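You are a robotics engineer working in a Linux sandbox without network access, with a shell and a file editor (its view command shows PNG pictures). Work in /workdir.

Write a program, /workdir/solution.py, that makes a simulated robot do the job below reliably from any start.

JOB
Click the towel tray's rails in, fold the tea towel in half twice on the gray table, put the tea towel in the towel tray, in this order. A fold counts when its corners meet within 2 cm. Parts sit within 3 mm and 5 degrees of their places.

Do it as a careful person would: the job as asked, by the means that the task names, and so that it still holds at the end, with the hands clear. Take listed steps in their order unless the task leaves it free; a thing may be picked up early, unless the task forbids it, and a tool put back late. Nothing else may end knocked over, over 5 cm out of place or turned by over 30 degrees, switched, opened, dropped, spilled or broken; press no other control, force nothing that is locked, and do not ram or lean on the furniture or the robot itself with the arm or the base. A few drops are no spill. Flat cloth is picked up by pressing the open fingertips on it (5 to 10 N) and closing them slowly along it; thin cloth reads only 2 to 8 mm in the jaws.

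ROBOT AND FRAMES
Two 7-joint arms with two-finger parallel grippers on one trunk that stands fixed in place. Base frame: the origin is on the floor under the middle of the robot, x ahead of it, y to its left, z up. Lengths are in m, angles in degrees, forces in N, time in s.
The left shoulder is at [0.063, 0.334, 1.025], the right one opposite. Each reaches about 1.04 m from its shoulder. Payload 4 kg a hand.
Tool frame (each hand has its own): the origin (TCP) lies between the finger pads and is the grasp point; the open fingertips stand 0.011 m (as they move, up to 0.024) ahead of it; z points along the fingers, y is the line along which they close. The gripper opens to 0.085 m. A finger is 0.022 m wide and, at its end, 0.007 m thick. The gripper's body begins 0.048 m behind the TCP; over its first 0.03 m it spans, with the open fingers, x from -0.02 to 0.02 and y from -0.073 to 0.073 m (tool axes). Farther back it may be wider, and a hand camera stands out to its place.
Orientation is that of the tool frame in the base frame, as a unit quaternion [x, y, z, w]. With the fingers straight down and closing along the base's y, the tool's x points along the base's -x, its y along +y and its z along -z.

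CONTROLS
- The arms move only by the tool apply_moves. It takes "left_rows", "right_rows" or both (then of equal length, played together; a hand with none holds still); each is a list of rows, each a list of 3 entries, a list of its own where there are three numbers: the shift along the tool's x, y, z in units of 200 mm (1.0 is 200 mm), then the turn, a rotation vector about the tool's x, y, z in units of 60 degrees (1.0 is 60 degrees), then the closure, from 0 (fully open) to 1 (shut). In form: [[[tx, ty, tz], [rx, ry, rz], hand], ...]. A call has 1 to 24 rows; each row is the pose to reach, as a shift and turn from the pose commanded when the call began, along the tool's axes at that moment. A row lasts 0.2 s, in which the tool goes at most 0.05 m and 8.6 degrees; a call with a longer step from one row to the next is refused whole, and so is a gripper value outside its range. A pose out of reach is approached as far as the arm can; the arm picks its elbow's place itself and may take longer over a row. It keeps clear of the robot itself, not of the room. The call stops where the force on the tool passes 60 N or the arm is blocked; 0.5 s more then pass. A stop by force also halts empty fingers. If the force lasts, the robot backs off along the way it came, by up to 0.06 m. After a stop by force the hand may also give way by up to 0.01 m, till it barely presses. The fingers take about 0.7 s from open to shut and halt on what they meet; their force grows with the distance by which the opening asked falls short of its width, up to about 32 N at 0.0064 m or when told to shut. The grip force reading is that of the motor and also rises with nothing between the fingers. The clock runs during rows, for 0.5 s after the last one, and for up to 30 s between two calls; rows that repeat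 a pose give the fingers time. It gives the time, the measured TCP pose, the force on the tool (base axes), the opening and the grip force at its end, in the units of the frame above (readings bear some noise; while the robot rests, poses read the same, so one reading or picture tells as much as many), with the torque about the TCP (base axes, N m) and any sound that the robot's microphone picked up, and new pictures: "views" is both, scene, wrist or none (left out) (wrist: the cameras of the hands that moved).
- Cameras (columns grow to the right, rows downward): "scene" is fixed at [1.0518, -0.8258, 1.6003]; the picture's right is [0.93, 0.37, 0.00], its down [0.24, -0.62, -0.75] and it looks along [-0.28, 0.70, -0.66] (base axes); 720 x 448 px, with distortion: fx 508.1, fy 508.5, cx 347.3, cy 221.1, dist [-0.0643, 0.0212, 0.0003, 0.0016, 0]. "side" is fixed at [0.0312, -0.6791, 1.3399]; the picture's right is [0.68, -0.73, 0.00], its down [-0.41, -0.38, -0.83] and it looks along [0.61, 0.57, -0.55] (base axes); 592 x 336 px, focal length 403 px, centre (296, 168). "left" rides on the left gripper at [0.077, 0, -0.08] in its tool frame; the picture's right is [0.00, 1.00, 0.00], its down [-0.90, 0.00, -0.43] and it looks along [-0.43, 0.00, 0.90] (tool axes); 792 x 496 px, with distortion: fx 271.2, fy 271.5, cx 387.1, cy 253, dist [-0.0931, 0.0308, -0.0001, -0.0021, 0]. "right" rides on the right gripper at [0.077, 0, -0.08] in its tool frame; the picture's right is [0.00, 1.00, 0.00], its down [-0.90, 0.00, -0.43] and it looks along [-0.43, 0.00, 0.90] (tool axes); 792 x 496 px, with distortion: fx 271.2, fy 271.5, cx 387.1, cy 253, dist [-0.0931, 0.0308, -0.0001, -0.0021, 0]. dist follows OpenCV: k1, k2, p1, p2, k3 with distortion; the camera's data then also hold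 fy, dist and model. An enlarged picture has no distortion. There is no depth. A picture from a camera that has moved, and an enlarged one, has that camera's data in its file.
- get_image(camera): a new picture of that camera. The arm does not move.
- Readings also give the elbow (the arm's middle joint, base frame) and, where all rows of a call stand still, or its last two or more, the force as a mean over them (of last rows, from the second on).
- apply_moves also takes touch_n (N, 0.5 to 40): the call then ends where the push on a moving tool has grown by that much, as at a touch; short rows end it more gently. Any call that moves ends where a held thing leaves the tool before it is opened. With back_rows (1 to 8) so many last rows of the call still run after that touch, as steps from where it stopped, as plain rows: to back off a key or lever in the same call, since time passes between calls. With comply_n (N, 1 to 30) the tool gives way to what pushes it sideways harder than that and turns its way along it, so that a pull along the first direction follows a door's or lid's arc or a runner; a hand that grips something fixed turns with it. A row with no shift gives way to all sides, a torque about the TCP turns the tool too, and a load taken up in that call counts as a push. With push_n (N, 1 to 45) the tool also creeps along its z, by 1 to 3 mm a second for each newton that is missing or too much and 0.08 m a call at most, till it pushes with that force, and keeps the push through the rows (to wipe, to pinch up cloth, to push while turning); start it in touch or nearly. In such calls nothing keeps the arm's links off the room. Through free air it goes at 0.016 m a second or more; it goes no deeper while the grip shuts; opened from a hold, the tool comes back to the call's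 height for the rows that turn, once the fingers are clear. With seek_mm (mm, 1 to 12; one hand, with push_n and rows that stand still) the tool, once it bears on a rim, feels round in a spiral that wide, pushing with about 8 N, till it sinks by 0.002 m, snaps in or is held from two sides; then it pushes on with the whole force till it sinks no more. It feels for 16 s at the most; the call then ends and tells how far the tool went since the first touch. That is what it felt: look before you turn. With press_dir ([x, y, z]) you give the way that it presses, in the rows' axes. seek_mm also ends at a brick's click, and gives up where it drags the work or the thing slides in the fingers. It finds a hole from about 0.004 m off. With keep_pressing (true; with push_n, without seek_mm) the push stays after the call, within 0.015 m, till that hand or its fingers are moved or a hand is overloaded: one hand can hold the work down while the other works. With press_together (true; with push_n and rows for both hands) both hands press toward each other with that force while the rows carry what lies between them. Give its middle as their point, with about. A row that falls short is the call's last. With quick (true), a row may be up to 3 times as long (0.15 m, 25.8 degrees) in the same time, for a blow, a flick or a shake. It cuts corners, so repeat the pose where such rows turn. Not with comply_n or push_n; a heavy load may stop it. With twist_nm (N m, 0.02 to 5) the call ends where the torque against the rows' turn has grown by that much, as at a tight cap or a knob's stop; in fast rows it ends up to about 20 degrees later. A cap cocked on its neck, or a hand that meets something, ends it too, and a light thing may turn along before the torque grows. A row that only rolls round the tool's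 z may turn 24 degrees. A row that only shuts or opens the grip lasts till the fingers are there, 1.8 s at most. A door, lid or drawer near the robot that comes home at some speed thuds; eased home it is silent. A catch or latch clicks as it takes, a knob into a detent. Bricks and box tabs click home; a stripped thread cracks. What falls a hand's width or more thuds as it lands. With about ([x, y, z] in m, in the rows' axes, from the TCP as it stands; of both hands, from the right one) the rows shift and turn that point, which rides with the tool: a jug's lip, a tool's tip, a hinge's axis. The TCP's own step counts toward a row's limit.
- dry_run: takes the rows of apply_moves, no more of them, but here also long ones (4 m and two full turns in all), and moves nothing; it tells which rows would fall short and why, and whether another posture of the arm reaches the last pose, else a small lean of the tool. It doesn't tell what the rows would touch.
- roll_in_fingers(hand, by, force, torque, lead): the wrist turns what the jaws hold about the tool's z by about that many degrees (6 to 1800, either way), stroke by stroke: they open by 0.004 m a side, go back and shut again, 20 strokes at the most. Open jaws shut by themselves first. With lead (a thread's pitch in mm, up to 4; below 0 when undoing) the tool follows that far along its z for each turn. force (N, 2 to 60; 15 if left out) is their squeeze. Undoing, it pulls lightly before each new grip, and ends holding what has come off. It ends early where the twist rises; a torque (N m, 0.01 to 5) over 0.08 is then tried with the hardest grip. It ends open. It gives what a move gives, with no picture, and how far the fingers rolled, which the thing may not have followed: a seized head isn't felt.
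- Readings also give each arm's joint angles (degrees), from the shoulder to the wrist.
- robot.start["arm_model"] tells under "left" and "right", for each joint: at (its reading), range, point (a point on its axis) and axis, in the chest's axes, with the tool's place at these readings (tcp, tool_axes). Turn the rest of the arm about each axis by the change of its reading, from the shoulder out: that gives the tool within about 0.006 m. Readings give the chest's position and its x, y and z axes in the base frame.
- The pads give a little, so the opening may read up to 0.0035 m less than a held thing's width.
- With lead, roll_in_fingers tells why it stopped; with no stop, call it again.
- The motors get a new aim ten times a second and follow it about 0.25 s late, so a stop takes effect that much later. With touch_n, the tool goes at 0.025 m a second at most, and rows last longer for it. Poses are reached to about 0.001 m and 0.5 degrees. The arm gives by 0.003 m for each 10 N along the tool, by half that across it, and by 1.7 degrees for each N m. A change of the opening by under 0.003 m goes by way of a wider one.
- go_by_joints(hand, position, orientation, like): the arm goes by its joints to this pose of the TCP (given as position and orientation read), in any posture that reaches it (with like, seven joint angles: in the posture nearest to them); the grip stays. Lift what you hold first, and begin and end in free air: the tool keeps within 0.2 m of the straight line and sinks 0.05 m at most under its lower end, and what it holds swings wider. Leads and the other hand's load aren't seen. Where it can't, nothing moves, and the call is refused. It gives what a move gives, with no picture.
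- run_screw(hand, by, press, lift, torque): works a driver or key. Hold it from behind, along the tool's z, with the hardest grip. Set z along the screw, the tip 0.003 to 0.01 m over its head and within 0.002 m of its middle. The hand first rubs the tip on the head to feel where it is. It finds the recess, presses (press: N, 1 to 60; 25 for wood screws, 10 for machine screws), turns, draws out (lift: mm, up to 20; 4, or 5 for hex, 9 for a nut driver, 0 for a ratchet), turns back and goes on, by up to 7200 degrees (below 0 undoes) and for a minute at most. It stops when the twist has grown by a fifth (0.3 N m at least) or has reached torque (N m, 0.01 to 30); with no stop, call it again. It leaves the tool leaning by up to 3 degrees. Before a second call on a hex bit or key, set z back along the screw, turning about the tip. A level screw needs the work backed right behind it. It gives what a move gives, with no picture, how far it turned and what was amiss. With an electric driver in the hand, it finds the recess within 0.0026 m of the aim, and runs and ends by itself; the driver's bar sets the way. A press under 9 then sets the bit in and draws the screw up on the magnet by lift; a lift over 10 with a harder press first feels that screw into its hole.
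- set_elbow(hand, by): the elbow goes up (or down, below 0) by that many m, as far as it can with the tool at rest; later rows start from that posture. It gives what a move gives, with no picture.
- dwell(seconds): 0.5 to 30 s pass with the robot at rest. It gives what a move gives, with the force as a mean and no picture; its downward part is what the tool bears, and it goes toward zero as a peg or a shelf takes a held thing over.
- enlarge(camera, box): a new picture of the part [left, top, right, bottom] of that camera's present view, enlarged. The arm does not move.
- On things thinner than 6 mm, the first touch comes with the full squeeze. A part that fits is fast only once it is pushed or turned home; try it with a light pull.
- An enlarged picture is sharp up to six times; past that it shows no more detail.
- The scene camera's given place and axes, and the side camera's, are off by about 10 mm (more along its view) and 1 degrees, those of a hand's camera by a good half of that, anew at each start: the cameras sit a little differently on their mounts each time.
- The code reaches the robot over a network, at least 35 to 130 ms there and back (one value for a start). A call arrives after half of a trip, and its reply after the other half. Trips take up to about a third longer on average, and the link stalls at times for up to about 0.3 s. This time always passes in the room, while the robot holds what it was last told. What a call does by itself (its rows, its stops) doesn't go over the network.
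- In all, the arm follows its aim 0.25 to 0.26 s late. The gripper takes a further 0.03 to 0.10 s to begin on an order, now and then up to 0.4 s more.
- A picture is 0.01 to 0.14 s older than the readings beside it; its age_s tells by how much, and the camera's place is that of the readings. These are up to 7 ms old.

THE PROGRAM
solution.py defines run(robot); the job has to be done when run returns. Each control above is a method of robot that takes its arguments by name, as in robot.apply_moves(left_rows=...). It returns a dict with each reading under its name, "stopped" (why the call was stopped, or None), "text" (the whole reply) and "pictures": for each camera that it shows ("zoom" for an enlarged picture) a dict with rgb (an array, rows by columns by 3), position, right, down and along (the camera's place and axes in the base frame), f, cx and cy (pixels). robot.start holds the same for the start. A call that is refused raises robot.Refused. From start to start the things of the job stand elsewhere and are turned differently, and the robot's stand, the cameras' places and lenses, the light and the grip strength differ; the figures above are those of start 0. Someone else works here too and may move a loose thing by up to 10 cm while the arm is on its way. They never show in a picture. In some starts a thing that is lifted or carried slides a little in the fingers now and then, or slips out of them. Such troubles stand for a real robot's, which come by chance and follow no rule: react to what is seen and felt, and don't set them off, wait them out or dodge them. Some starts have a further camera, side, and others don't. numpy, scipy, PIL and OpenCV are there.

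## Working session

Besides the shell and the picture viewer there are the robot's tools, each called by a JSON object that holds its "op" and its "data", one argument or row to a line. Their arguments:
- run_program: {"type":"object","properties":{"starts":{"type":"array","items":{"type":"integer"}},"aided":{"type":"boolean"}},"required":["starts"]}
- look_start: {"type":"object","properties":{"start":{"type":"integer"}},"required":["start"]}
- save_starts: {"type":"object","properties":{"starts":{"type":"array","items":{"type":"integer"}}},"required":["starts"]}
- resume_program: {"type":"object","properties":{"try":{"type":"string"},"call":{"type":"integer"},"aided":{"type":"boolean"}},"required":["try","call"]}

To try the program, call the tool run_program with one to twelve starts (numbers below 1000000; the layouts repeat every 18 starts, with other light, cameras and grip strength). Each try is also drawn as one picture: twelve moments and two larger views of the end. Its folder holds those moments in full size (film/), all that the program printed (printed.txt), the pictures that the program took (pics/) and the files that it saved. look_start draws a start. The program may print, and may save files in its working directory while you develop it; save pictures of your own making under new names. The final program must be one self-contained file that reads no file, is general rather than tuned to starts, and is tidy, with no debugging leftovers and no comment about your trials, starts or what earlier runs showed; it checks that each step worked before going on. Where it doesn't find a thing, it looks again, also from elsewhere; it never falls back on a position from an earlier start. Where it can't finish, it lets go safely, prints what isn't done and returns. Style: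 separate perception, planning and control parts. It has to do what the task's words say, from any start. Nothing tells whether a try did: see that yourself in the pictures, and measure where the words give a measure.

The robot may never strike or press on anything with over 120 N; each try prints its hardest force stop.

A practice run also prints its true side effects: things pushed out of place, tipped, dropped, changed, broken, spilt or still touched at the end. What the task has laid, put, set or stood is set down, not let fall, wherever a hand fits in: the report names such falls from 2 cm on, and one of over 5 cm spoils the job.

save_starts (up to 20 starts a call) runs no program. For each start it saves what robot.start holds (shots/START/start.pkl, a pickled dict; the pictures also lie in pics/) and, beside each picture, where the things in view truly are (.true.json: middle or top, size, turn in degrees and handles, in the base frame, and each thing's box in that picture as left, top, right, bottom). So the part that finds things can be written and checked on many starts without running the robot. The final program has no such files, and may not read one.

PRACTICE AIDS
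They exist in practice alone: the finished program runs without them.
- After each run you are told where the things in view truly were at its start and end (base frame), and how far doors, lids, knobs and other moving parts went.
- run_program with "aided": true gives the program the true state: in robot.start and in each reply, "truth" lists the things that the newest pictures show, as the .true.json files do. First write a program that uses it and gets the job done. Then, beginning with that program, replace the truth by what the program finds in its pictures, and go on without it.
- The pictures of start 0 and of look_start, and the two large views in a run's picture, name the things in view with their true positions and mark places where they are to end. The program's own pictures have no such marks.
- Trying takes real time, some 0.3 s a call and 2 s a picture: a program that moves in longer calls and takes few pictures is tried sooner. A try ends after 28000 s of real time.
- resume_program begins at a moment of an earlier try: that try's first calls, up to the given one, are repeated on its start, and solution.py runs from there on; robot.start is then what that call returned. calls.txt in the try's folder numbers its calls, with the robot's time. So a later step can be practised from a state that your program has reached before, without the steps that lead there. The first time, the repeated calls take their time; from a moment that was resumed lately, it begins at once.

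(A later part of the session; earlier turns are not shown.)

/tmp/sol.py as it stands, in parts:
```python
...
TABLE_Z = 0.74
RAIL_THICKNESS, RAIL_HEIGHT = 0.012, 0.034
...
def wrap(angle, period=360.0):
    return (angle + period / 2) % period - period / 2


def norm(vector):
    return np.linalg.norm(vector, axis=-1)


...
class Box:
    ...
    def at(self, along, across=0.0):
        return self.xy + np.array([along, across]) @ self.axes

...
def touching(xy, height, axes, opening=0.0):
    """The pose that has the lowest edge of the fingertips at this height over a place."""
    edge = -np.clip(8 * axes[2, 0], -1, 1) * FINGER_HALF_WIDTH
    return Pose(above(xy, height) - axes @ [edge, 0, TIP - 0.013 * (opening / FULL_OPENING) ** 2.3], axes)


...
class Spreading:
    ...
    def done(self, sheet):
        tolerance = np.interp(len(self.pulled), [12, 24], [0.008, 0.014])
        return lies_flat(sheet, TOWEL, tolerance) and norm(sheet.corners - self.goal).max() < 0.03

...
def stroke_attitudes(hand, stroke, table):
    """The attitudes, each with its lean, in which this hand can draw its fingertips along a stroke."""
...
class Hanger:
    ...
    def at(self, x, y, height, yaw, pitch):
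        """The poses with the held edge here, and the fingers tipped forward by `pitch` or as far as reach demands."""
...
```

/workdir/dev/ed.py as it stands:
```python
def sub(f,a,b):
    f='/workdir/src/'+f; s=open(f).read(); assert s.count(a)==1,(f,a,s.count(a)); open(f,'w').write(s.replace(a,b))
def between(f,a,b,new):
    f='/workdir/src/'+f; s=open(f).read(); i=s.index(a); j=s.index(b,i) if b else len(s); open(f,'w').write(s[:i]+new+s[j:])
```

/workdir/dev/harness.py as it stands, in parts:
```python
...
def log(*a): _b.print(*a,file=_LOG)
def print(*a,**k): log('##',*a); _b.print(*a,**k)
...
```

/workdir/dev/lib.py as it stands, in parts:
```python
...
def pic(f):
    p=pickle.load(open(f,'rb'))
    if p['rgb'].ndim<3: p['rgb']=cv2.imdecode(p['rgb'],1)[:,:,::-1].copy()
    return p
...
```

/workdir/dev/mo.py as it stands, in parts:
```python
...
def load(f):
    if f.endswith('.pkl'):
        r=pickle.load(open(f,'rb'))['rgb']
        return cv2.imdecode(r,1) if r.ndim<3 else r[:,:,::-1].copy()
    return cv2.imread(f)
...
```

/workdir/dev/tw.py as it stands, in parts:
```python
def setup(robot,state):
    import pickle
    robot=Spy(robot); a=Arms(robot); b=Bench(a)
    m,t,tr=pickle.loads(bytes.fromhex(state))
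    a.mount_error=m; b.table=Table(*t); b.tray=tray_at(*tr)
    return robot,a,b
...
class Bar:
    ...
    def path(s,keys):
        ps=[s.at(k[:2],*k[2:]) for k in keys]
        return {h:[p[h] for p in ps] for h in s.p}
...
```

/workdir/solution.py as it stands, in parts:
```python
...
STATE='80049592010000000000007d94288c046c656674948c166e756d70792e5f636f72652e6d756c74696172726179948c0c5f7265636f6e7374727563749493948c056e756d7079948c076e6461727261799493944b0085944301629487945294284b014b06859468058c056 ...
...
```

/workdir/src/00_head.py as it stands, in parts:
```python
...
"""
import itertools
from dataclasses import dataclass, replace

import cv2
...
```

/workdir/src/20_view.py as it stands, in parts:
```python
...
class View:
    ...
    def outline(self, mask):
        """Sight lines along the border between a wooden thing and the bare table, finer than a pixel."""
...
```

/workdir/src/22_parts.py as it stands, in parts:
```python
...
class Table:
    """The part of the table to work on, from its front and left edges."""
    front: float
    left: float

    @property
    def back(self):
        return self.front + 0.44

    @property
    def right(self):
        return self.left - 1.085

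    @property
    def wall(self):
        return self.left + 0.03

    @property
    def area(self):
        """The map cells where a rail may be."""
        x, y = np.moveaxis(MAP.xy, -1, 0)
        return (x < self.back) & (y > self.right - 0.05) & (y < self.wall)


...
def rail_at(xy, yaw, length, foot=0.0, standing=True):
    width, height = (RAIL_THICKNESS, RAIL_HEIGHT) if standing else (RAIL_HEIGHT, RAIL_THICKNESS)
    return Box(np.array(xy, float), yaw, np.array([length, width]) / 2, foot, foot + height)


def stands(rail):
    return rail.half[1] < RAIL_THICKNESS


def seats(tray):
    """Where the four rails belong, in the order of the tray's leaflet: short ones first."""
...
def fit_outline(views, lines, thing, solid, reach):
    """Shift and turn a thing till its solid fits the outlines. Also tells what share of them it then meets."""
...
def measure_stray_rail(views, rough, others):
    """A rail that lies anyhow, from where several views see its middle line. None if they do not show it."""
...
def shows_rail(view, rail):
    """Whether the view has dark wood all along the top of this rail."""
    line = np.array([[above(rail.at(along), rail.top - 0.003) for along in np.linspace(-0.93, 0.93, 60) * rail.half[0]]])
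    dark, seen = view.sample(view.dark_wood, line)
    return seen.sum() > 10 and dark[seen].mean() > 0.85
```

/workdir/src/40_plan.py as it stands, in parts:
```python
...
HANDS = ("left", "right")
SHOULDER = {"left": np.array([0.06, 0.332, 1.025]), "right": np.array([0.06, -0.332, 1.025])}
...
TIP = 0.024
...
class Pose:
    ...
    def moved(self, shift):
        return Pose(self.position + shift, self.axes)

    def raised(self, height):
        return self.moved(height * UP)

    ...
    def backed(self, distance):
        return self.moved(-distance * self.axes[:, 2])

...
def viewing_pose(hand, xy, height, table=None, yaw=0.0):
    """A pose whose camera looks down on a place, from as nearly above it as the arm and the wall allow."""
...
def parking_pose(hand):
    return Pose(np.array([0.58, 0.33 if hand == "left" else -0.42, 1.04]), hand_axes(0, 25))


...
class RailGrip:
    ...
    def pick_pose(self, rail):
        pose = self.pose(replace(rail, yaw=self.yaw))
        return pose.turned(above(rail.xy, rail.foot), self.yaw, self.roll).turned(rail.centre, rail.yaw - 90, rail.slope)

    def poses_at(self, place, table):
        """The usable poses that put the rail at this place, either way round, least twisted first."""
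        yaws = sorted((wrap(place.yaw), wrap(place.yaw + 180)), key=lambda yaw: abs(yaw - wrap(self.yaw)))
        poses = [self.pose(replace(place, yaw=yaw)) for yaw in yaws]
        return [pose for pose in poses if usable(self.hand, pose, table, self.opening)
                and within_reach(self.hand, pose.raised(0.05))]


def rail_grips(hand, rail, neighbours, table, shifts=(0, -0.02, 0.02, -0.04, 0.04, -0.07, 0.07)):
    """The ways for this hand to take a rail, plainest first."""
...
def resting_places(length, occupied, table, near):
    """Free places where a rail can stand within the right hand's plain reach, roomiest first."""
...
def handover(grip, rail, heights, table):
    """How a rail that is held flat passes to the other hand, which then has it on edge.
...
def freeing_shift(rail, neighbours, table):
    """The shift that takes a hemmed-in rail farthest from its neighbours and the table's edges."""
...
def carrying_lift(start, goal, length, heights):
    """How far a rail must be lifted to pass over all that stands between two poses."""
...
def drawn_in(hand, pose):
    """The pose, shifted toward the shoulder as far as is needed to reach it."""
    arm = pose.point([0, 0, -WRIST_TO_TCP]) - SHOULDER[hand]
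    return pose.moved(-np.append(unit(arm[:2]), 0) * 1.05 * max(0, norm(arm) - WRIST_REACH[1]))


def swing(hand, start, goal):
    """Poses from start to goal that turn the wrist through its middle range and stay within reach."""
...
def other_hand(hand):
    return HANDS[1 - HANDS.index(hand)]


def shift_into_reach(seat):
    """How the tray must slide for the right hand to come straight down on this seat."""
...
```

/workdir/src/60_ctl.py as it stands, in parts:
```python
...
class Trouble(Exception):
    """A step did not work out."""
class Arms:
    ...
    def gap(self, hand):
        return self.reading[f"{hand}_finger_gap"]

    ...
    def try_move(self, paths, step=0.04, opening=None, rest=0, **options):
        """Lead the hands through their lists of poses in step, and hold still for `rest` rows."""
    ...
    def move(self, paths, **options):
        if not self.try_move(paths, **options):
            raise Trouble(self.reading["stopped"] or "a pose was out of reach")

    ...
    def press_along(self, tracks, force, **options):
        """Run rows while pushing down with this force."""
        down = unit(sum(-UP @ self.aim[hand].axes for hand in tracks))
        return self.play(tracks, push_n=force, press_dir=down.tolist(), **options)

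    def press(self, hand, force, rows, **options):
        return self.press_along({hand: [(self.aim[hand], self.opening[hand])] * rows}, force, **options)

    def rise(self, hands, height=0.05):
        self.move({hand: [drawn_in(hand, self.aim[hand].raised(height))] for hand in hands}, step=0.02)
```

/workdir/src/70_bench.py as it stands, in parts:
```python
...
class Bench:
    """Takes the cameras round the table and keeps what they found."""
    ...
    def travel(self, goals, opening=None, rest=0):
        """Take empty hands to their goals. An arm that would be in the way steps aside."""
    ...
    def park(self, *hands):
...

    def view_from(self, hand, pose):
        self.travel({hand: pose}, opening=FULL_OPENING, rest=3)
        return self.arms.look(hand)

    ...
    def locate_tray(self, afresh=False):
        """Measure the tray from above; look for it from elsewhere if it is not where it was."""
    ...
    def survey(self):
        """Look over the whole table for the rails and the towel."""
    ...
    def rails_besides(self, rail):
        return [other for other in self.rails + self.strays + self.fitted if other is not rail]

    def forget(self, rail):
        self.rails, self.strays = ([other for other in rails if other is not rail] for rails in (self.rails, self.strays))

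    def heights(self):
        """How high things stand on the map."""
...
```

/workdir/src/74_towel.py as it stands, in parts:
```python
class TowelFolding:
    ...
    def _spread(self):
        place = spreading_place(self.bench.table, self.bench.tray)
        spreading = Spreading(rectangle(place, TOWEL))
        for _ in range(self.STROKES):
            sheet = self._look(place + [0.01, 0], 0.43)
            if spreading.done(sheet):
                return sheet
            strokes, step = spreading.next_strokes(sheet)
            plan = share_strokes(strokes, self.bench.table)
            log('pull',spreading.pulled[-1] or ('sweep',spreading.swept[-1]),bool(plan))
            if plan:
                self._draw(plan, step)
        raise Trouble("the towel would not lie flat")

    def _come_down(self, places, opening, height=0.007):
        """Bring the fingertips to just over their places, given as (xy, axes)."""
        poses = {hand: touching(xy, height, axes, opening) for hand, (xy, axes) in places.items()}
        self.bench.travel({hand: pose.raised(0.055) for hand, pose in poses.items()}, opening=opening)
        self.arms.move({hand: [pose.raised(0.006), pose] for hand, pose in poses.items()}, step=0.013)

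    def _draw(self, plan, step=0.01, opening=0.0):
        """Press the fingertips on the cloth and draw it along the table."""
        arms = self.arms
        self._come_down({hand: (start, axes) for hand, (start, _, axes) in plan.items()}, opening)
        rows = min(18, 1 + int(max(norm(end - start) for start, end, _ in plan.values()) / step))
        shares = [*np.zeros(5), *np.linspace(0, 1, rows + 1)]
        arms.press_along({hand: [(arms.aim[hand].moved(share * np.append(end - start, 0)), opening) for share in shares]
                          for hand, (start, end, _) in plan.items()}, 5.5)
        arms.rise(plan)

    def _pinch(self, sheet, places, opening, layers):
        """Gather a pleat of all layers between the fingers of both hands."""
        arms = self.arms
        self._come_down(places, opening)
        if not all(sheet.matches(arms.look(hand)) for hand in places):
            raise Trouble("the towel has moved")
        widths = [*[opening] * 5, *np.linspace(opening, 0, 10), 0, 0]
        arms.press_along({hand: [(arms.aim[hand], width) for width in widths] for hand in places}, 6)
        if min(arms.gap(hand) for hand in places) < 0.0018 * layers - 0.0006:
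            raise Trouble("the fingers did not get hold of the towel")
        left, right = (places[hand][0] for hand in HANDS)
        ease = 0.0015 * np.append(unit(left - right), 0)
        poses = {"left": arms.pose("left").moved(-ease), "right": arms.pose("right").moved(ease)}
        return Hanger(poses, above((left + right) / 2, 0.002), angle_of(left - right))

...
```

```bash
cd /workdir && cat > src/72_rails.py <<'E'
class RailHandling:
    """Takes, carries, turns over and sets down one rail at a time."""

    def __init__(self, bench):
        self.bench, self.arms = bench, bench.arms
        self.grip = self.rail = None

    def holding(self):
        return self.grip is not None and self.arms.gap(self.grip.hand) > RAIL_THICKNESS - 0.005

    def grips(self, hand, rail, **options):
        return rail_grips(hand, rail, [self.bench.tray, *self.bench.rails_besides(rail)], self.bench.table, **options)

    def _hand_for(self, rail):
        """The nearer hand, unless only the other one can take the rail."""
        return min(HANDS, key=lambda hand: (not self.grips(hand, rail), norm(rail.xy - SHOULDER[hand][:2])))

    def inspect(self, hand, rail):
        """Measure a standing rail from close above, just before taking it."""
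        bench = self.bench
        yaw = next((grip.yaw for grip in self.grips(hand, rail)), 0.0)
        view = bench.view_from(hand, viewing_pose(hand, rail.xy, 0.05 + 0.75 * rail.length, bench.table, yaw))
        measured, quality = fit_outline([view], [view.outline(view.dark_wood)], rail, lambda box: [box], 0.009)
        if quality < 0.6 or not shows_rail(view, measured):
            raise Trouble("a rail is not where it was seen")
        bench.forget(rail)
        return measured

    def pick(self, grip, rail):
        arms, hand, pose = self.arms, grip.hand, grip.pick_pose(rail)
        arms.grip([hand], grip.opening)
        self.bench.travel({hand: pose.raised(0.045)})
        arms.place(hand, pose.raised(0.035))
        if arms.try_move({hand: [pose]}, step=0.005, touch_n=4):
            arms.place(hand, pose)
        elif norm(arms.pose(hand).position - pose.position) < 0.006:
            arms.move({hand: [arms.pose(hand).raised(0.003)]})
        else:
            arms.rise([hand])
            raise Trouble("the fingers met something on the way down to a rail")
        arms.grip([hand], 0.0, rows=5)
        self.grip, self.rail = grip, rail_at(rail.xy, rail.yaw, rail.length, standing=arms.gap(hand) < RAIL_HEIGHT - 0.003)
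        if not self.holding():
            raise Trouble("the fingers missed a rail")

    def carry(self, goal, hover):
        """Carry the held rail, as low as the things on the way allow, to just over its goal."""
        arms, hand = self.arms, self.grip.hand
        start = arms.aim[hand]
        lift = carrying_lift(start, goal, self.rail.length, self.bench.heights())
        level = self.grip.pose(replace(self.rail, foot=lift)).position[2]
        lifted, over = (drawn_in(hand, pose.raised(max(level - pose.position[2], hover))) for pose in (start, goal))
        clear = lifted.moved([0, min(0, self.bench.table.wall - 0.18 - lifted.position[1]), 0])
        arms.move({hand: [lifted, *swing(hand, drawn_in(hand, clear), over)]}, step=0.035, rest=1)
        if not self.holding():
            raise Trouble("a rail slipped out of the fingers")
        arms.move({hand: [goal.raised(hover)]}, step=0.005, touch_n=5)
        arms.place(hand, goal.raised(hover))

    def release(self):
        hand = self.grip.hand
        self.arms.grip([hand], max(self.arms.gap(hand), RAIL_THICKNESS) + 0.02, rows=4)
        self.grip = None
        self.arms.rise([hand], 0.045)

    def _resting(self, grips, rail):
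        """One of these grips, a free place for the rail, and the pose that stands it there."""
        places = resting_places(rail.length, self.bench.heights() > 0, self.bench.table, rail.xy)
        for grip, place in itertools.product(grips, places):
            for goal in grip.poses_at(replace(rail, xy=place.xy, yaw=place.yaw), self.bench.table):
                return grip, place, goal
        raise Trouble("no hand can bring a rail to a free place")

    def _lower_and_release(self, depth):
        hand = self.grip.hand
        self.arms.try_move({hand: [self.arms.aim[hand].raised(-depth)]}, step=0.004, touch_n=4)
        self.release()

    def _stand_aside(self):
        _, place, goal = self._resting([self.grip], self.rail)
        self.carry(goal, 0.025)
        self._lower_and_release(0.035)
        self.bench.rails.append(place)
        return place

    def fetch(self, rail):
        """Stand a rail where the right hand can take it squarely."""
        hand = self._hand_for(rail)
        self.bench.park(other_hand(hand))
        rail = self.inspect(hand, rail)
        if not self.grips(hand, rail):
            self._draw_free(hand, rail)
            raise Trouble("a rail was hemmed in")
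        self.pick(self._resting(self.grips(hand, rail)[:20], rail)[0], rail)
        return self._stand_aside()

    def retrieve(self, rail):
        """Stand a fallen rail on edge again, or else draw it to where it can be taken."""
        hand = self._hand_for(rail)
        self.bench.park(other_hand(hand))
        grips = self.grips(hand, rail)
        if not grips:
            self._draw_free(hand, rail)
            return
        self.pick(grips[0], rail)
        if not stands(self.rail):
            self._hand_over()
        self._stand_aside()

    def _draw_free(self, hand, rail):
        bench = self.bench
        stroke = rail.xy, rail.xy + freeing_shift(rail, [bench.tray, *bench.rails_besides(rail)], bench.table)
        attitudes = sorted(stroke_attitudes(hand, stroke, bench.table), key=lambda entry: entry[0])
        if not attitudes:
            raise Trouble("no hand can get at a rail")
        bench.drag({hand: (*stroke, attitudes[0][1])}, step=0.005, height=rail.top + 0.005)

    def _hand_over(self):
        arms, giver = self.arms, self.grip
        upright, taker, poses = handover(giver, self.rail, self.bench.heights(), self.bench.table)
        self.carry(poses[giver.hand], 0.0)
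        free_hand = taker
        try:
            arms.place(taker.hand, poses[taker.hand].backed(0.1), poses[taker.hand].backed(0.035), opening=taker.opening)
            arms.move({taker.hand: [poses[taker.hand]]}, step=0.005, touch_n=5)
            arms.grip([taker.hand], 0.0, rows=6)
            if abs(arms.gap(taker.hand) - RAIL_THICKNESS) > 0.005:
                raise Trouble("the second hand missed a rail")
            self.grip, self.rail, free_hand = taker, upright, giver
        finally:
            hand = free_hand.hand
            arms.grip([hand], 0.056, rows=3)
            arms.move({hand: [arms.aim[hand].backed(0.07), parking_pose(hand)]})

    def let_go(self):
        """Stand a rail that is still held on a free place, or else right where it is, and take the hands away."""
        with suppress(Trouble):
            if self.holding():
                self._stand_aside()
        with suppress(Trouble):
            if self.holding():
                self._lower_and_release(self.arms.aim[self.grip.hand].position[2] - TABLE_Z - TIP)
        self.grip = None
        self.bench.clear_hands()


class TrayAssembly:
    """Clicks the four rails into the tray. The right hand fits them; the left one fetches those out of its reach."""

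    ATTEMPTS = 25

    def __init__(self, bench):
        self.bench, self.arms, self.hands = bench, bench.arms, RailHandling(bench)
        self.slid = np.zeros(2)

    def run(self):
        bench = self.bench
        for _ in range(self.ATTEMPTS):
            try:
                bench.survey()
                if bench.strays:
                    self._recover_stray()
                    continue
                for index in sorted({0, 1, 2, 3} - bench.filled_seats):
                    self._fit(index)
                bench.locate_tray()
                self._slide_tray(-self.slid)
                self._check_seats()
                return
            except Trouble as trouble:
                print(f"Rails: {trouble}; looking again.")
                self.hands.let_go()
        raise Trouble(f"only {len(bench.filled_seats)} of the 4 rails are in")

    def _check_seats(self):
        bench = self.bench
        view = bench.locate_tray()
        lost = {index for index in bench.filled_seats if not shows_rail(view, seats(bench.tray)[index])}
        bench.filled_seats -= lost
        if lost:
            raise Trouble("a rail is no longer in its slot")

    def _recover_stray(self):
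        """Deal with the uppermost of the rails that do not stand on the table."""
        bench = self.bench
        bench.measure_strays()
        rail = max(bench.strays, key=lambda rail: rail.foot)
        bench.forget(rail)
        for index, seat in enumerate(seats(bench.tray)):
            if stands(rail) and norm(rail.centre - seat.centre) < 0.006 and abs(wrap(rail.yaw - seat.yaw, 180)) < 2:
                self.hands.pick(rail_grips("right", seat, [], bench.table)[0], seat)
                self._press_home(index, self.arms.clicks)
                return
        self.hands.retrieve(rail)

    def _fitting_grip(self, rail, seat):
        """A grip of the right hand that can take the rail straight to its seat, if there is one."""
        return next((grip for grip in self.hands.grips("right", rail, shifts=[0])
                     if abs(grip.lean) <= 20 and not grip.roll and grip.poses_at(seat, self.bench.table)), None)

    def _fit(self, index):
        bench, hands = self.bench, self.hands
        bench.park("left")
        self._check_seats()
        if bench.filled_seats:
            self._slide_tray(shift_into_reach(seats(bench.tray)[index]))
        fitting = [rail for rail in bench.rails if rail.length == seats(bench.tray)[index].length]
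        if not fitting:
            raise Trouble("a rail was not found")
        rail = min(fitting, key=lambda rail: rail.xy[1])
        if self._fitting_grip(rail, seats(bench.tray)[index]) is None:
            rail = hands.fetch(rail)
        bench.park("left")
        bench.locate_tray()
        seat = seats(bench.tray)[index]
        rail = hands.inspect("right", rail)
        grip = self._fitting_grip(rail, seat)
        if grip is None:
            raise Trouble("a rail stands out of reach")
        hands.pick(grip, rail)
        goal, clicks = grip.poses_at(seat, bench.table)[0], self.arms.clicks
        hands.carry(goal, 0.016)
        self.arms.try_move({"right": [goal]}, step=0.002, touch_n=3)
        log('touch', (self.arms.pose("right").position-goal.position)*1000)
        self._press_home(index, clicks)

    def _press_home(self, index, clicks_before):
        """Feel the held rail into the slot under it, and press till it clicks."""
        arms = self.arms
        if arms.clicks == clicks_before and self.hands.holding():
            arms.press("right", 16, rows=6, seek_mm=4)
        if arms.clicks == clicks_before:
            raise Trouble("a rail did not click in")
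        self.bench.filled_seats.add(index)
        arms.try_move({"right": [arms.pose("right")]})
        self.hands.release()

    def _slide_tray(self, shift):
        """Slide the tray over the table by its nearest rail, and press that rail home once more."""
        arms, bench = self.arms, self.bench
        if norm(shift) < 0.005:
            return
        handle = min(bench.fitted, key=lambda seat: seat.xy[0])
        self.hands.pick(rail_grips("right", handle, [], bench.table)[0], handle)
        start = arms.aim["right"]
        arms.try_move({"right": [start.moved(np.append(shift, 0))]}, step=0.005, touch_n=12)
        arms.press("right", 14, rows=4)
        arms.try_move({"right": [arms.pose("right")]})
        shift = (arms.pose("right").position - start.position)[:2]
        self.slid += shift
        bench.tray = replace(bench.tray, xy=bench.tray.xy + shift)
        self.hands.release()


E
PYTHONPATH=dev python3 - <<'E'
from ed import *
sub('00_head.py','import itertools\n','import itertools\nfrom contextlib import suppress\n')
sub('70_bench.py','''    def view_from(self''','''    def clear_hands(self):
        """Open the fingers a little and take both hands up and away, as far as that can be done."""
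        for hand in sorted(HANDS, key=lambda hand: -self.arms.aim[hand].position[2]):
            with suppress(Trouble):
                if self.arms.opening[hand] < 0.02:
                    self.arms.grip([hand], self.arms.gap(hand) + 0.024, rows=3)
                self.park(hand)

    def come_down(self, places, opening, height=0.007):
        """Bring the fingertips to just over their places, given as (xy, axes)."""
        poses = {hand: touching(xy, height, axes, opening) for hand, (xy, axes) in places.items()}
        self.travel({hand: pose.raised(0.055) for hand, pose in poses.items()}, opening=opening)
        self.arms.move({hand: [pose.raised(0.006), pose] for hand, pose in poses.items()}, step=0.013)

    def drag(self, strokes, step=0.01, opening=0.0, height=0.007):
        """Press the fingertips on what lies at the strokes' starts and draw it along the table."""
        arms = self.arms
        self.come_down({hand: (start, axes) for hand, (start, _, axes) in strokes.items()}, opening, height)
        rows = min(18, 1 + int(max(norm(end - start) for start, end, _ in strokes.values()) / step))
        shares = [*np.zeros(5), *np.linspace(0, 1, rows + 1)]
        arms.press_along({hand: [(arms.aim[hand].moved(share * np.append(end - start, 0)), opening) for share in shares]
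                          for hand, (start, end, _) in strokes.items()}, 5.5)
        arms.rise(strokes)

    def view_from(self''')
sub('70_bench.py','''    @property
    def fitted(self):''','''    def measure_strays(self):
        """Look at each fallen rail from both sides, to tell how high it lies."""
        measured = []
        for rough in self.strays:
            hand = "left" if rough.xy[1] > 0 else "right"
            self.park(other_hand(hand))
            views = [self.view_from(hand, viewing_pose(hand, rough.at(0, offset) - [0.03, 0], 0.28, self.table))
                     for offset in (-0.15, -0.05, 0.05, 0.15)]
            measured.append(measure_stray_rail(views, rough, self.rails_besides(rough)))
        self.strays = [rail for rail in measured if rail is not None]
        if not self.strays:
            raise Trouble("a fallen rail could not be measured")

    @property
    def fitted(self):''')
between('74_towel.py','    def _come_down','    def _pinch','')
s=open('src/74_towel.py').read().replace('self._draw(','self.bench.drag(').replace('self._come_down(','self.bench.come_down(').lstrip('\n'); open('src/74_towel.py','w').write(s)
E
cat >> dev/harness.py <<'E'
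_bs=Bench.survey
def _bs2(s):
    _bs(s); import pickle
    pickle.dump((s.arms.mount_error,(s.table.front,s.table.left),(s.tray.xy,s.tray.yaw)),open('state.pkl','wb'))
    f=lambda r:f"({r.xy[0]:.3f},{r.xy[1]:.3f},{r.yaw:.0f},{r.length})"
    log('SURVEY',s.table,'tray',s.tray.xy,round(s.tray.yaw,1),s.filled_seats,'stand',*map(f,s.rails),'stray',*map(f,s.strays))
Bench.survey=_bs2
E
sed -i "/log('free'/d; /log('strip'/d" src/22_parts.py
python3 - <<'E'
import sys; sys.path.insert(0,'dev')
from lib import *
m={'left':pic('runs/010_start3/p128_left.pkl')['mount'],'right':pic('runs/010_start3/p125_right.pkl')['mount']}
pickle.dump((m,(0.496,0.467),(np.array([0.595,-0.455]),0.0)),open('runs/010_start3/state.pkl','wb'))
E
./mkt 010_start3 <<'E'
def run(robot):
    robot,a,b=setup(robot,STATE); b.filled_seats={0,1}
    t=TrayAssembly(b); t.slid=np.array([-0.115,0.]); t.ATTEMPTS=8
    b.clear_hands()
    t.run()
E
sed -n 136,142p runs/010_start3/calls.txt | cut -c1-150
```

```text
136 252.2 s apply_moves
137 253.2 s apply_moves
138 255.5 s apply_moves
139 258.4 s apply_moves
140 259.4 s apply_moves
141 262.9 s apply_moves
142 265.2 s apply_moves
```

{"op": "resume_program", "data": {
  "try": "010_start3",
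  "call": 141,
  "aided": true
}}

```text
start 3: the program crashed; ended at 848 s after 320 calls; force stops 0; side effects: none; picture: runs/036_start3/film.png
truly, at the start (base frame, m): long rail middle [0.654, 0.45, 0.757], turned -92.0 degrees; long rail middle [0.679, 0.349, 0.757], turned -76.0 degrees; short rail middle [0.649, 0.167, 0.757], turned -29.0 degrees; short rail middle [0.662, -0.143, 0.757], turned 168.0 degrees; tea towel middle [0.777, 0.004, 0.758], its own corners [[0.686, 0.104, 0.741], [0.706, -0.051, 0.741], [0.901, -0.075, 0.742], [0.873, 0.133, 0.742]], 23% lying open; gray table top [0.845, -0.075, 0.74], turned -90.0 degrees; towel tray top [0.71, -0.45, 0.749], turned -90.0 degrees; door lever middle [0.339, 0.522, 1.021], turned to -0.0 degrees (shut 0.0, open 40.0)
truly, at the end (base frame, m): long rail middle [0.654, 0.45, 0.757], turned -92.0 degrees; long rail middle [0.59, -0.118, 0.757], turned 0.0 degrees; short rail middle [0.749, -0.457, 0.766], turned -90.0 degrees; short rail middle [0.449, -0.455, 0.766], turned 90.0 degrees; tea towel middle [0.777, 0.004, 0.758], its own corners [[0.686, 0.104, 0.741], [0.706, -0.051, 0.741], [0.901, -0.075, 0.742], [0.873, 0.133, 0.742]], 23% lying open; gray table top [0.845, -0.075, 0.74], turned -90.0 degrees; towel tray top [0.599, -0.456, 0.749], turned -90.0 degrees; towel tray middle [0.599, -0.456, 0.747], turned -90.0 degrees; door lever middle [0.339, 0.522, 1.021], turned to -0.0 degrees (shut 0.0, open 40.0)
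truly, parts that move: door lever turns from 0 (shut) to 40 (open) degrees: -0 at the start, -0 to -0 on the way, -0 at the end
Rails: stopped in row 9 (left hand): the held thing left the tool; the commanded pose is now the measured one; looking again.
Rails: stopped in row 19 (right hand): the held thing left the tool; the commanded pose is now the measured one; looking again.
Rails: a rail did not click in; looking again.
Rails: a rail did not click in; looking again.
Rails: stopped in row 13 (right hand): the held thing left the tool; the commanded pose is now the measured one; looking again.
Rails: a rail did not click in; looking again.
Rails: stopped in row 11 (right hand): the held thing left the tool; the commanded pose is now the measured one; looking again.
Rails: a rail did not click in; looking again.
Traceback (most recent call last):
  File "solution.py", line 1818, in run
    t.run()
    ~~~~~^^
  File "solution.py", line 1447, in run
    raise Trouble(f"only {len(bench.filled_seats)} of the 4 rails are in")
<run_path>.Trouble: only 2 of the 4 rails are in
```

```bash
cd /workdir && ./lg 036_start3 . 190 | grep -v get_image | sed -n '1,100p'
```

```text
1 t=265/170  L [0.5217,0.3301,1.0507] F[-0.4,-0.9,0.1] g0.0396 
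2 t=266/171  L [0.5801,0.3287,1.0391] F[0.5,0.2,-1.0] g0.0396 
3 t=268/172  R [0.5798,-0.4201,1.0401] F[1.1,0.3,-0.2] g0.0853 
4 t=270/173  R [0.5259,-0.4543,0.9093] F[1.1,0.5,1.2] g0.0853 
6 t=274/176  R [0.6316,-0.2529,0.9709] F[-0.1,-1.0,-0.7] g0.0853 
8 t=276/179  R [0.5809,-0.4201,1.0402] F[0.4,-0.2,-0.1] g0.0853 
9 t=280/181  L [0.6301,-0.0016,0.9702] F[-0.3,0.7,0.2] g0.0849 
11 t=283/184  L [0.6309,0.1987,0.9698] F[0.4,-0.4,0.2] g0.0849 
13 t=286/186  L [0.6296,0.3701,0.9693] F[-0.4,0.0,0.5] g0.0849 
SURVEY Table(front=0.496,left=0.467) tray [ 0.5982 -0.4521] -0.3 {0,1} stand (0.654,0.450,-2,0.28) stray (0.649,0.273,36,0.28)
15 t=291/192  L [0.6593,0.1506,0.9187] F[0.3,-0.4,-0.9] g0.0849 
17 t=293/194  L [0.5982,0.2314,0.9195] F[0.4,-0.1,0.4] g0.0849 
19 t=296/196  L [0.5395,0.3121,0.919] F[-0.8,-0.9,0.1] g0.0849 
21 t=298/199  L [0.4805,0.3916,0.9189] F[0.5,0.1,-0.1] g0.0849 
stray [0.5348 0.1916 0.7461] [0.7622 0.3551 0.7463] 0.2800271842664781 0.00020124374588004722 0.03400000000000003 234
23 t=300/201  L [0.4801,0.3914,0.919] F[-0.4,-0.1,0.2] g0.0559 
24 t=302/203  L [0.6469,0.2712,0.8093] F[1.3,-0.7,-0.4] g0.0559 
25 t=304/203  L [0.6463,0.2713,0.7983] F[-0.2,0.1,-0.2] g0.0559 
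26 t=304/204  L [0.6483,0.2733,0.8005] F[-0.1,0.0,-1.2] g0.0559 
27 t=306/204  L [0.6483,0.2735,0.8004] F[0.2,-0.2,-0.5] g0.0559 
28 t=308/206 {'touch_n': 4} L [0.6483,0.274,0.7658] F[-0.4,0.0,0.4] g0.0559 
29 t=309/206  L [0.6485,0.274,0.7663] F[0.8,-0.1,-0.9] g0.0559 
30 t=310/207  L [0.6486,0.2729,0.7654] F[0.6,0.8,-0.2] g0.0559 
31 t=311/208  L [0.6487,0.2739,0.7643] F[0.8,0.2,0.3] g0.0559 
32 t=312/209  L [0.6487,0.274,0.7646] F[-0.5,0.3,0.3] g0.0341 
33 t=315/211  L [0.6365,0.181,0.8464] F[0.0,-0.9,-1.4] g0.0 ['stopped in row 9 (left hand): the held thing left the tool; the commanded pose is now the measured one']
## Rails: stopped in row 9 (left hand): the held thing left the tool; the commanded pose is now the measured one; looking again.
34 t=317/212  L [0.6364,0.1809,0.8461] F[-0.3,0.0,0.4] g0.0239 
35 t=319/214  L [0.5803,0.3295,1.0413] F[0.2,0.1,-0.3] g0.0239 
36 t=322/215  R [0.5321,-0.452,0.9102] F[0.1,0.2,0.2] g0.0853 
38 t=325/218  R [0.6307,-0.2509,0.9707] F[-0.5,0.5,0.2] g0.0853 
40 t=328/220  R [0.5812,-0.4202,1.0396] F[0.1,0.8,-0.1] g0.0853 
41 t=331/222  L [0.6352,-0.0003,0.9676] F[0.2,-0.4,0.6] g0.0851 
43 t=334/226  L [0.6317,0.1994,0.9691] F[0.8,-0.9,1.3] g0.0851 
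45 t=337/228  L [0.6336,0.3684,0.9731] F[0.4,0.3,-0.1] g0.0851 
SURVEY Table(front=0.496,left=0.467) tray [ 0.598 -0.452] -0.3 {0,1} stand (0.654,0.450,-2,0.28) stray (0.648,0.270,36,0.28)
47 t=342/233  L [0.6592,0.1493,0.9199] F[0.2,-0.7,-0.7] g0.0851 
49 t=345/236  L [0.6013,0.2291,0.9208] F[0.0,-0.4,-0.2] g0.0851 
51 t=347/238  L [0.5396,0.31,0.9209] F[0.3,0.3,0.4] g0.0851 
53 t=350/240  L [0.4795,0.3896,0.9203] F[0.5,0.2,0.9] g0.0851 
stray [0.5342 0.1888 0.7459] [0.7618 0.352  0.746 ] 0.2800315424332279 -6.118699224843573e-05 0.03500000000000003 234
55 t=351/243  L [0.4794,0.3896,0.9202] F[0.0,-0.1,-0.1] g0.0566 
56 t=354/244  L [0.6469,0.27,0.8091] F[-0.1,-0.1,-0.8] g0.0566 
57 t=355/245  L [0.6474,0.2706,0.7996] F[0.3,0.0,-0.2] g0.0566 
58 t=356/246  L [0.648,0.2704,0.8007] F[0.0,-0.3,-0.1] g0.0566 
59 t=357/246  L [0.6478,0.2706,0.7999] F[-0.9,-0.6,0.1] g0.0566 
60 t=359/247 {'touch_n': 4} L [0.6479,0.2705,0.7648] F[0.0,0.0,0.9] g0.0566 
61 t=360/248  L [0.6481,0.2706,0.7653] F[-0.3,0.1,0.0] g0.0566 
62 t=361/249  L [0.6482,0.2694,0.7643] F[-0.6,-0.4,-0.8] g0.0566 
63 t=362/249  L [0.6482,0.2707,0.7654] F[-0.4,0.8,-1.4] g0.0566 
64 t=364/251  L [0.6483,0.2706,0.7654] F[0.2,0.6,-0.3] g0.0338 
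65 t=367/254  L [0.6175,0.0156,0.8481] F[-0.5,-0.1,-1.0] g0.0338 
66 t=368/255 {'touch_n': 5} L [0.6175,0.0159,0.8479] F[0.5,0.2,0.1] g0.0338 
67 t=369/256  L [0.6175,0.0159,0.8479] F[1.6,0.5,-0.7] g0.0338 
68 t=370/257  L [0.6158,0.0131,0.8484] F[-0.7,-0.1,-0.6] g0.0338 
69 t=371/258  L [0.6157,0.0132,0.8487] F[-0.6,-0.2,-0.9] g0.0338 
70 t=374/261  R [0.6714,-0.0385,0.874] F[0.1,0.3,-0.3] g0.0451 
71 t=376/261  R [0.6706,-0.0395,0.8747] F[0.2,1.0,0.8] g0.0451 
72 t=376/262  R [0.6716,-0.0394,0.8761] F[-0.5,0.0,0.4] g0.0451 
73 t=379/264 {'touch_n': 5} R [0.6727,-0.0166,0.8508] F[0.7,0.2,-0.4] g0.0451 
74 t=382/267  R [0.673,-0.0166,0.8507] F[0.3,-1.6,0.5] g0.0118 
75 t=384/268  L [0.6151,0.013,0.8487] F[0.2,-0.4,-0.7] g0.0561 
76 t=386/270  L [0.58,0.3277,1.0424] F[-0.2,-1.0,0.2] g0.0561 
77 t=392/276  R [0.5916,-0.0556,0.8827] F[0.4,-1.2,-0.3] g0.0 ['heard: thud','stopped in row 19 (right hand): the held thing left the tool; the commanded pose is now the measured one']
## Rails: stopped in row 19 (right hand): the held thing left the tool; the commanded pose is now the measured one; looking again.
78 t=394/278  R [0.5917,-0.0556,0.8829] F[-0.1,-0.4,0.2] g0.0241 
79 t=398/280  R [0.5794,-0.4206,1.0389] F[-0.7,-0.3,0.4] g0.0241 
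80 t=401/282  R [0.5303,-0.453,0.9089] F[0.0,0.1,-0.8] g0.0852 
82 t=404/285  R [0.6307,-0.2501,0.9703] F[0.4,-0.5,0.3] g0.0852 
84 t=406/287  R [0.58,-0.4189,1.0395] F[-0.4,0.3,-0.2] g0.0852 
85 t=410/289  L [0.633,-0.0035,0.9735] F[-0.3,-0.6,1.2] g0.085 
87 t=413/292  L [0.6326,0.1959,0.9716] F[0.5,1.1,1.6] g0.085 
89 t=416/294  L [0.634,0.3672,0.9736] F[-0.4,0.9,-0.7] g0.085 
SURVEY Table(front=0.496,left=0.467) tray [ 0.5981 -0.452 ] -0.3 {0,1} stand (0.592,0.010,-70,0.28) (0.654,0.450,-2,0.28) stray
91 t=419/298  L [0.5796,0.3272,1.0436] F[0.3,0.5,-0.8] g0.085 
92 t=421/299  L [0.5799,0.3301,1.0402] F[0.6,-0.3,-0.4] g0.085 
93 t=424/301  R [0.5296,-0.4523,0.9097] F[-0.5,-0.9,-0.2] g0.0852 
95 t=426/303  R [0.5296,-0.4523,0.9096] F[-0.9,0.2,0.4] g0.0852 
97 t=431/307  R [0.575,0.0557,0.8988] F[0.5,-0.1,0.5] g0.0852 
99 t=432/308  R [0.575,0.0557,0.899] F[1.0,0.3,-1.2] g0.0345 
100 t=434/309  R [0.5924,0.01,0.821] F[0.4,-0.6,-0.3] g0.0345 
101 t=435/310  R [0.5913,0.0096,0.8122] F[0.1,0.8,-0.5] g0.0345 
102 t=436/311  R [0.5915,0.0085,0.8124] F[0.1,-0.9,0.0] g0.0345 
103 t=437/311  R [0.5925,0.0086,0.8134] F[-0.2,-1.1,0.2] g0.0345 
104 t=439/313 {'touch_n': 4} R [0.5928,0.008,0.7783] F[-0.7,0.0,-1.0] g0.0345 
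105 t=440/313  R [0.5929,0.0082,0.7788] F[0.8,0.1,-1.0] g0.0345 
106 t=441/314  R [0.591,0.0088,0.7775] F[-0.2,0.1,0.2] g0.0345 
107 t=442/315  R [0.592,0.0088,0.7786] F[-0.1,-0.6,0.5] g0.0345 
108 t=444/316  R [0.5921,0.0087,0.7787] F[1.0,0.2,0.0] g0.012 
109 t=450/321  R [0.5978,-0.5779,0.8415] F[-0.5,-0.2,-0.5] g0.012 
110 t=452/323 {'touch_n': 5} R [0.5991,-0.5792,0.8017] F[-0.4,-0.3,-0.5] g0.012 
111 t=454/324  R [0.599,-0.579,0.8017] F[-0.6,-0.2,0.2] g0.012 
112 t=455/325  R [0.598,-0.5775,0.8033] F[0.5,-0.7,0.0] g0.012 
113 t=456/326  R [0.5971,-0.5787,0.8034] F[-0.2,-0.2,-0.9] g0.012 
114 t=457/328 {'touch_n': 3} R [0.5969,-0.5785,0.7969] F[-0.4,-0.4,-0.5] g0.012 ["stopped in row 6 (right hand): the force on the tool changed by as much as was asked; the commanded pose now
touch [-0.4794 -0.295   9.9   ]
115 t=469/341 {'push_n': 16,'seek_mm': 4} R [0.5986,-0.5822,0.7904] F[-0.3,1.1,0.4] g0.012 ['the right tool went since the first touch: [0.0022,-0.0042,-0.0064]','stopped in row 6 (right han
## Rails: a rail did not click in; looking again.
116 t=475/349  R [0.5906,0.0012,0.8396] F[0.5,1.4,-1.0] g0.012 
117 t=477/351 {'touch_n': 5} R [0.5914,0.0001,0.8024] F[1.6,0.3,0.7] g0.012 
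```

View /workdir/runs/036_start3/film.png

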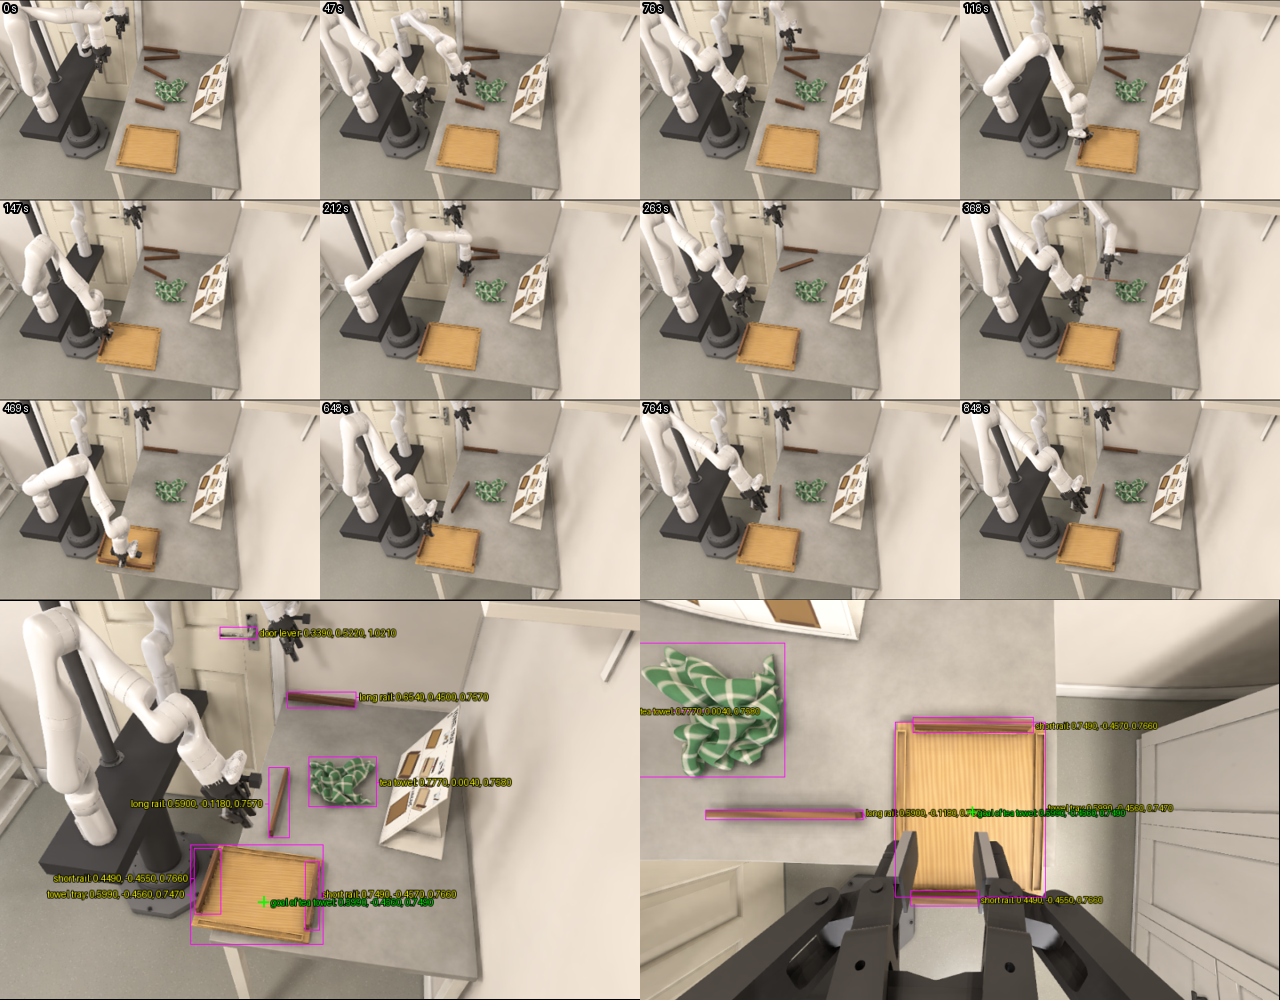

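```bash
cd /workdir && ./lg 036_start3 "touch \|push_n\|SURVEY\|##\|left the tool" 420 | cut -c1-420; grep -h "touch \|pressed " runs/010_start*/log.txt | paste - - 
```

```text
SURVEY Table(front=0.496,left=0.467) tray [ 0.5982 -0.4521] -0.3 {0,1} stand (0.654,0.450,-2,0.28) stray (0.649,0.273,36,0.28)
33 t=315/211  L [0.6365,0.181,0.8464] F[0.0,-0.9,-1.4] g0.0 ['stopped in row 9 (left hand): the held thing left the tool; the commanded pose is now the measured one']
## Rails: stopped in row 9 (left hand): the held thing left the tool; the commanded pose is now the measured one; looking again.
SURVEY Table(front=0.496,left=0.467) tray [ 0.598 -0.452] -0.3 {0,1} stand (0.654,0.450,-2,0.28) stray (0.648,0.270,36,0.28)
77 t=392/276  R [0.5916,-0.0556,0.8827] F[0.4,-1.2,-0.3] g0.0 ['heard: thud','stopped in row 19 (right hand): the held thing left the tool; the commanded pose is now the measured one']
## Rails: stopped in row 19 (right hand): the held thing left the tool; the commanded pose is now the measured one; looking again.
SURVEY Table(front=0.496,left=0.467) tray [ 0.5981 -0.452 ] -0.3 {0,1} stand (0.592,0.010,-70,0.28) (0.654,0.450,-2,0.28) stray
touch [-0.4794 -0.295   9.9   ]
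115 t=469/341 {'push_n': 16,'seek_mm': 4} R [0.5986,-0.5822,0.7904] F[-0.3,1.1,0.4] g0.012 ['the right tool went since the first touch: [0.0022,-0.0042,-0.0064]','stopped in row 6 (right hand): it sank and bears again,or is held from two sides; the commanded pose is now the measured one']
## Rails: a rail did not click in; looking again.
SURVEY Table(front=0.496,left=0.467) tray [ 0.5988 -0.4577] -0.6 {0,1} stand (0.593,0.001,90,0.28) (0.654,0.450,-2,0.28) stray
touch [0.2003 0.098  6.2   ]
159 t=553/417 {'push_n': 16,'seek_mm': 4} R [0.5988,-0.5872,0.7868] F[-0.6,-0.5,0.0] g0.0117 ['the right tool went since the first touch: [0.0011,-0.0039,-0.0063]','stopped in row 6 (right hand): it sank and bears again,or is held from two sides; the commanded pose is now the measured one']
## Rails: a rail did not click in; looking again.
SURVEY Table(front=0.496,left=0.467) tray [ 0.5991 -0.4636] -0.8 {0,1} stand (0.591,0.001,90,0.28) (0.654,0.450,-2,0.28) stray
197 t=620/472  R [0.5944,-0.2122,0.8589] F[1.1,-3.9,-0.7] g0.0002 ['stopped in row 13 (right hand): the held thing left the tool; the commanded pose is now the measured one']
## Rails: stopped in row 13 (right hand): the held thing left the tool; the commanded pose is now the measured one; looking again.
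SURVEY Table(front=0.496,left=0.467) tray [ 0.5987 -0.4634] -0.8 {0,1} stand (0.592,-0.083,77,0.28) (0.654,0.450,-2,0.28) stray
touch [0.1373 0.554  6.1   ]
234 t=688/529 {'push_n': 16,'seek_mm': 4} R [0.5982,-0.5824,0.7868] F[0.3,-0.3,2.5] g0.0121 ['the right tool went since the first touch: [0.001,0.0061,-0.0063]','stopped in row 6 (right hand): it sank and bears again,or is held from two sides; the commanded pose is now the measured one']
## Rails: a rail did not click in; looking again.
SURVEY Table(front=0.496,left=0.467) tray [ 0.5996 -0.4587] -0.6 {0,1} stand (0.591,-0.080,-90,0.28) (0.654,0.450,-2,0.28) stray
273 t=758/589  R [0.5933,-0.2673,0.8405] F[0.2,-3.6,-0.1] g0.0 ['stopped in row 11 (right hand): the held thing left the tool; the commanded pose is now the measured one']
## Rails: stopped in row 11 (right hand): the held thing left the tool; the commanded pose is now the measured one; looking again.
SURVEY Table(front=0.496,left=0.467) tray [ 0.5995 -0.459 ] -0.6 {0,1} stand (0.594,-0.129,-82,0.28) (0.654,0.450,-2,0.28) stray
touch [ 0.6779 -0.2081  8.4   ]
311 t=828/661 {'push_n': 16,'seek_mm': 4} R [0.5997,-0.5813,0.7889] F[-0.4,-1.2,0.1] g0.0121 ['the right tool went since the first touch: [0.0007,0.0039,-0.0065]','stopped in row 6 (right hand): it sank and bears again,or is held from two sides; the commanded pose is now the measured one']
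## Rails: a rail did not click in; looking again.
touch [ 1.0735 -0.7285  4.8   ]	pressed [ 1.1735 -0.9285 -0.1   ]
touch [1.9153 1.2395 5.8   ]	pressed [-2.9847 -2.2605 -0.1   ]
touch [-0.0243  0.5671  4.3   ]	pressed [ 0.5757  0.2671 -0.3   ]
touch [1.0237 1.1502 6.7   ]	pressed [-2.1763 -1.5498  0.7   ]
touch [ 1.0693 -0.0344  5.7   ]	pressed [ 1.0693 -0.1344  0.3   ]
touch [0.9065 0.8535 5.7   ]	pressed [-4.1935 -1.0465 -0.3   ]
touch [0.3232 0.7087 5.7   ]	pressed [0.4232 0.3087 1.2   ]
touch [ 0.2168 -0.1793  0.5   ]	pressed [ 0.2168 -0.1793  0.5   ]
touch [0.8204 0.7742 5.4   ]	pressed [-4.9796  2.0742 -1.1   ]
touch [ 0.5575 -0.0836 11.4   ]	pressed [0.7575 0.1164 5.9   ]
touch [0.5904 0.402  6.    ]	pressed [-1.2096 -2.198  -0.1   ]
```

```bash
cd /workdir && python3 - <<'E'
import sys; sys.path.insert(0,'dev')
from lib import *
last=None
for f in sorted(glob.glob('runs/036_start3/p*.pkl')):
    t=[x for x in pickle.load(open(f,'rb'))['truth'] if x['name']=='long rail' and x['centre'][1]<0.4]
    if t:
        s=str({k:v for k,v in t[0].items() if k not in('box','name')})
        if s!=last: print(f[-14:],s)
        last=s
E
```

```text
p005_right.pkl {'centre': [0.648, 0.273, 0.746], 'size': [0.012, 0.28, 0.034], 'yaw': -109.0, 'tilt': 90, 'foot_top_z': [0.74, 0.752]}
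p037_right.pkl {'centre': [0.647, 0.27, 0.746], 'size': [0.012, 0.28, 0.034], 'yaw': -56.0, 'tilt': 90, 'foot_top_z': [0.74, 0.752]}
p081_right.pkl {'centre': [0.592, 0.01, 0.757], 'size': [0.012, 0.28, 0.034], 'yaw': 20.0, 'tilt': 180, 'foot_top_z': [0.74, 0.774]}
p126_right.pkl {'centre': [0.592, 0.001, 0.757], 'size': [0.012, 0.28, 0.034], 'yaw': 0.0, 'tilt': 180, 'foot_top_z': [0.74, 0.774]}
p170_right.pkl {'centre': [0.59, 0.001, 0.757], 'size': [0.012, 0.28, 0.034], 'yaw': 0.0, 'tilt': 180, 'foot_top_z': [0.74, 0.774]}
p201_right.pkl {'centre': [0.592, -0.083, 0.757], 'size': [0.012, 0.28, 0.034], 'yaw': -13.0, 'tilt': 180, 'foot_top_z': [0.74, 0.774]}
p245_right.pkl {'centre': [0.591, -0.08, 0.757], 'size': [0.012, 0.28, 0.034], 'yaw': 0.0, 'tilt': 180, 'foot_top_z': [0.74, 0.774]}
p278_right.pkl {'centre': [0.594, -0.129, 0.757], 'size': [0.012, 0.28, 0.034], 'yaw': 8.0, 'tilt': 180, 'foot_top_z': [0.74, 0.774]}
```

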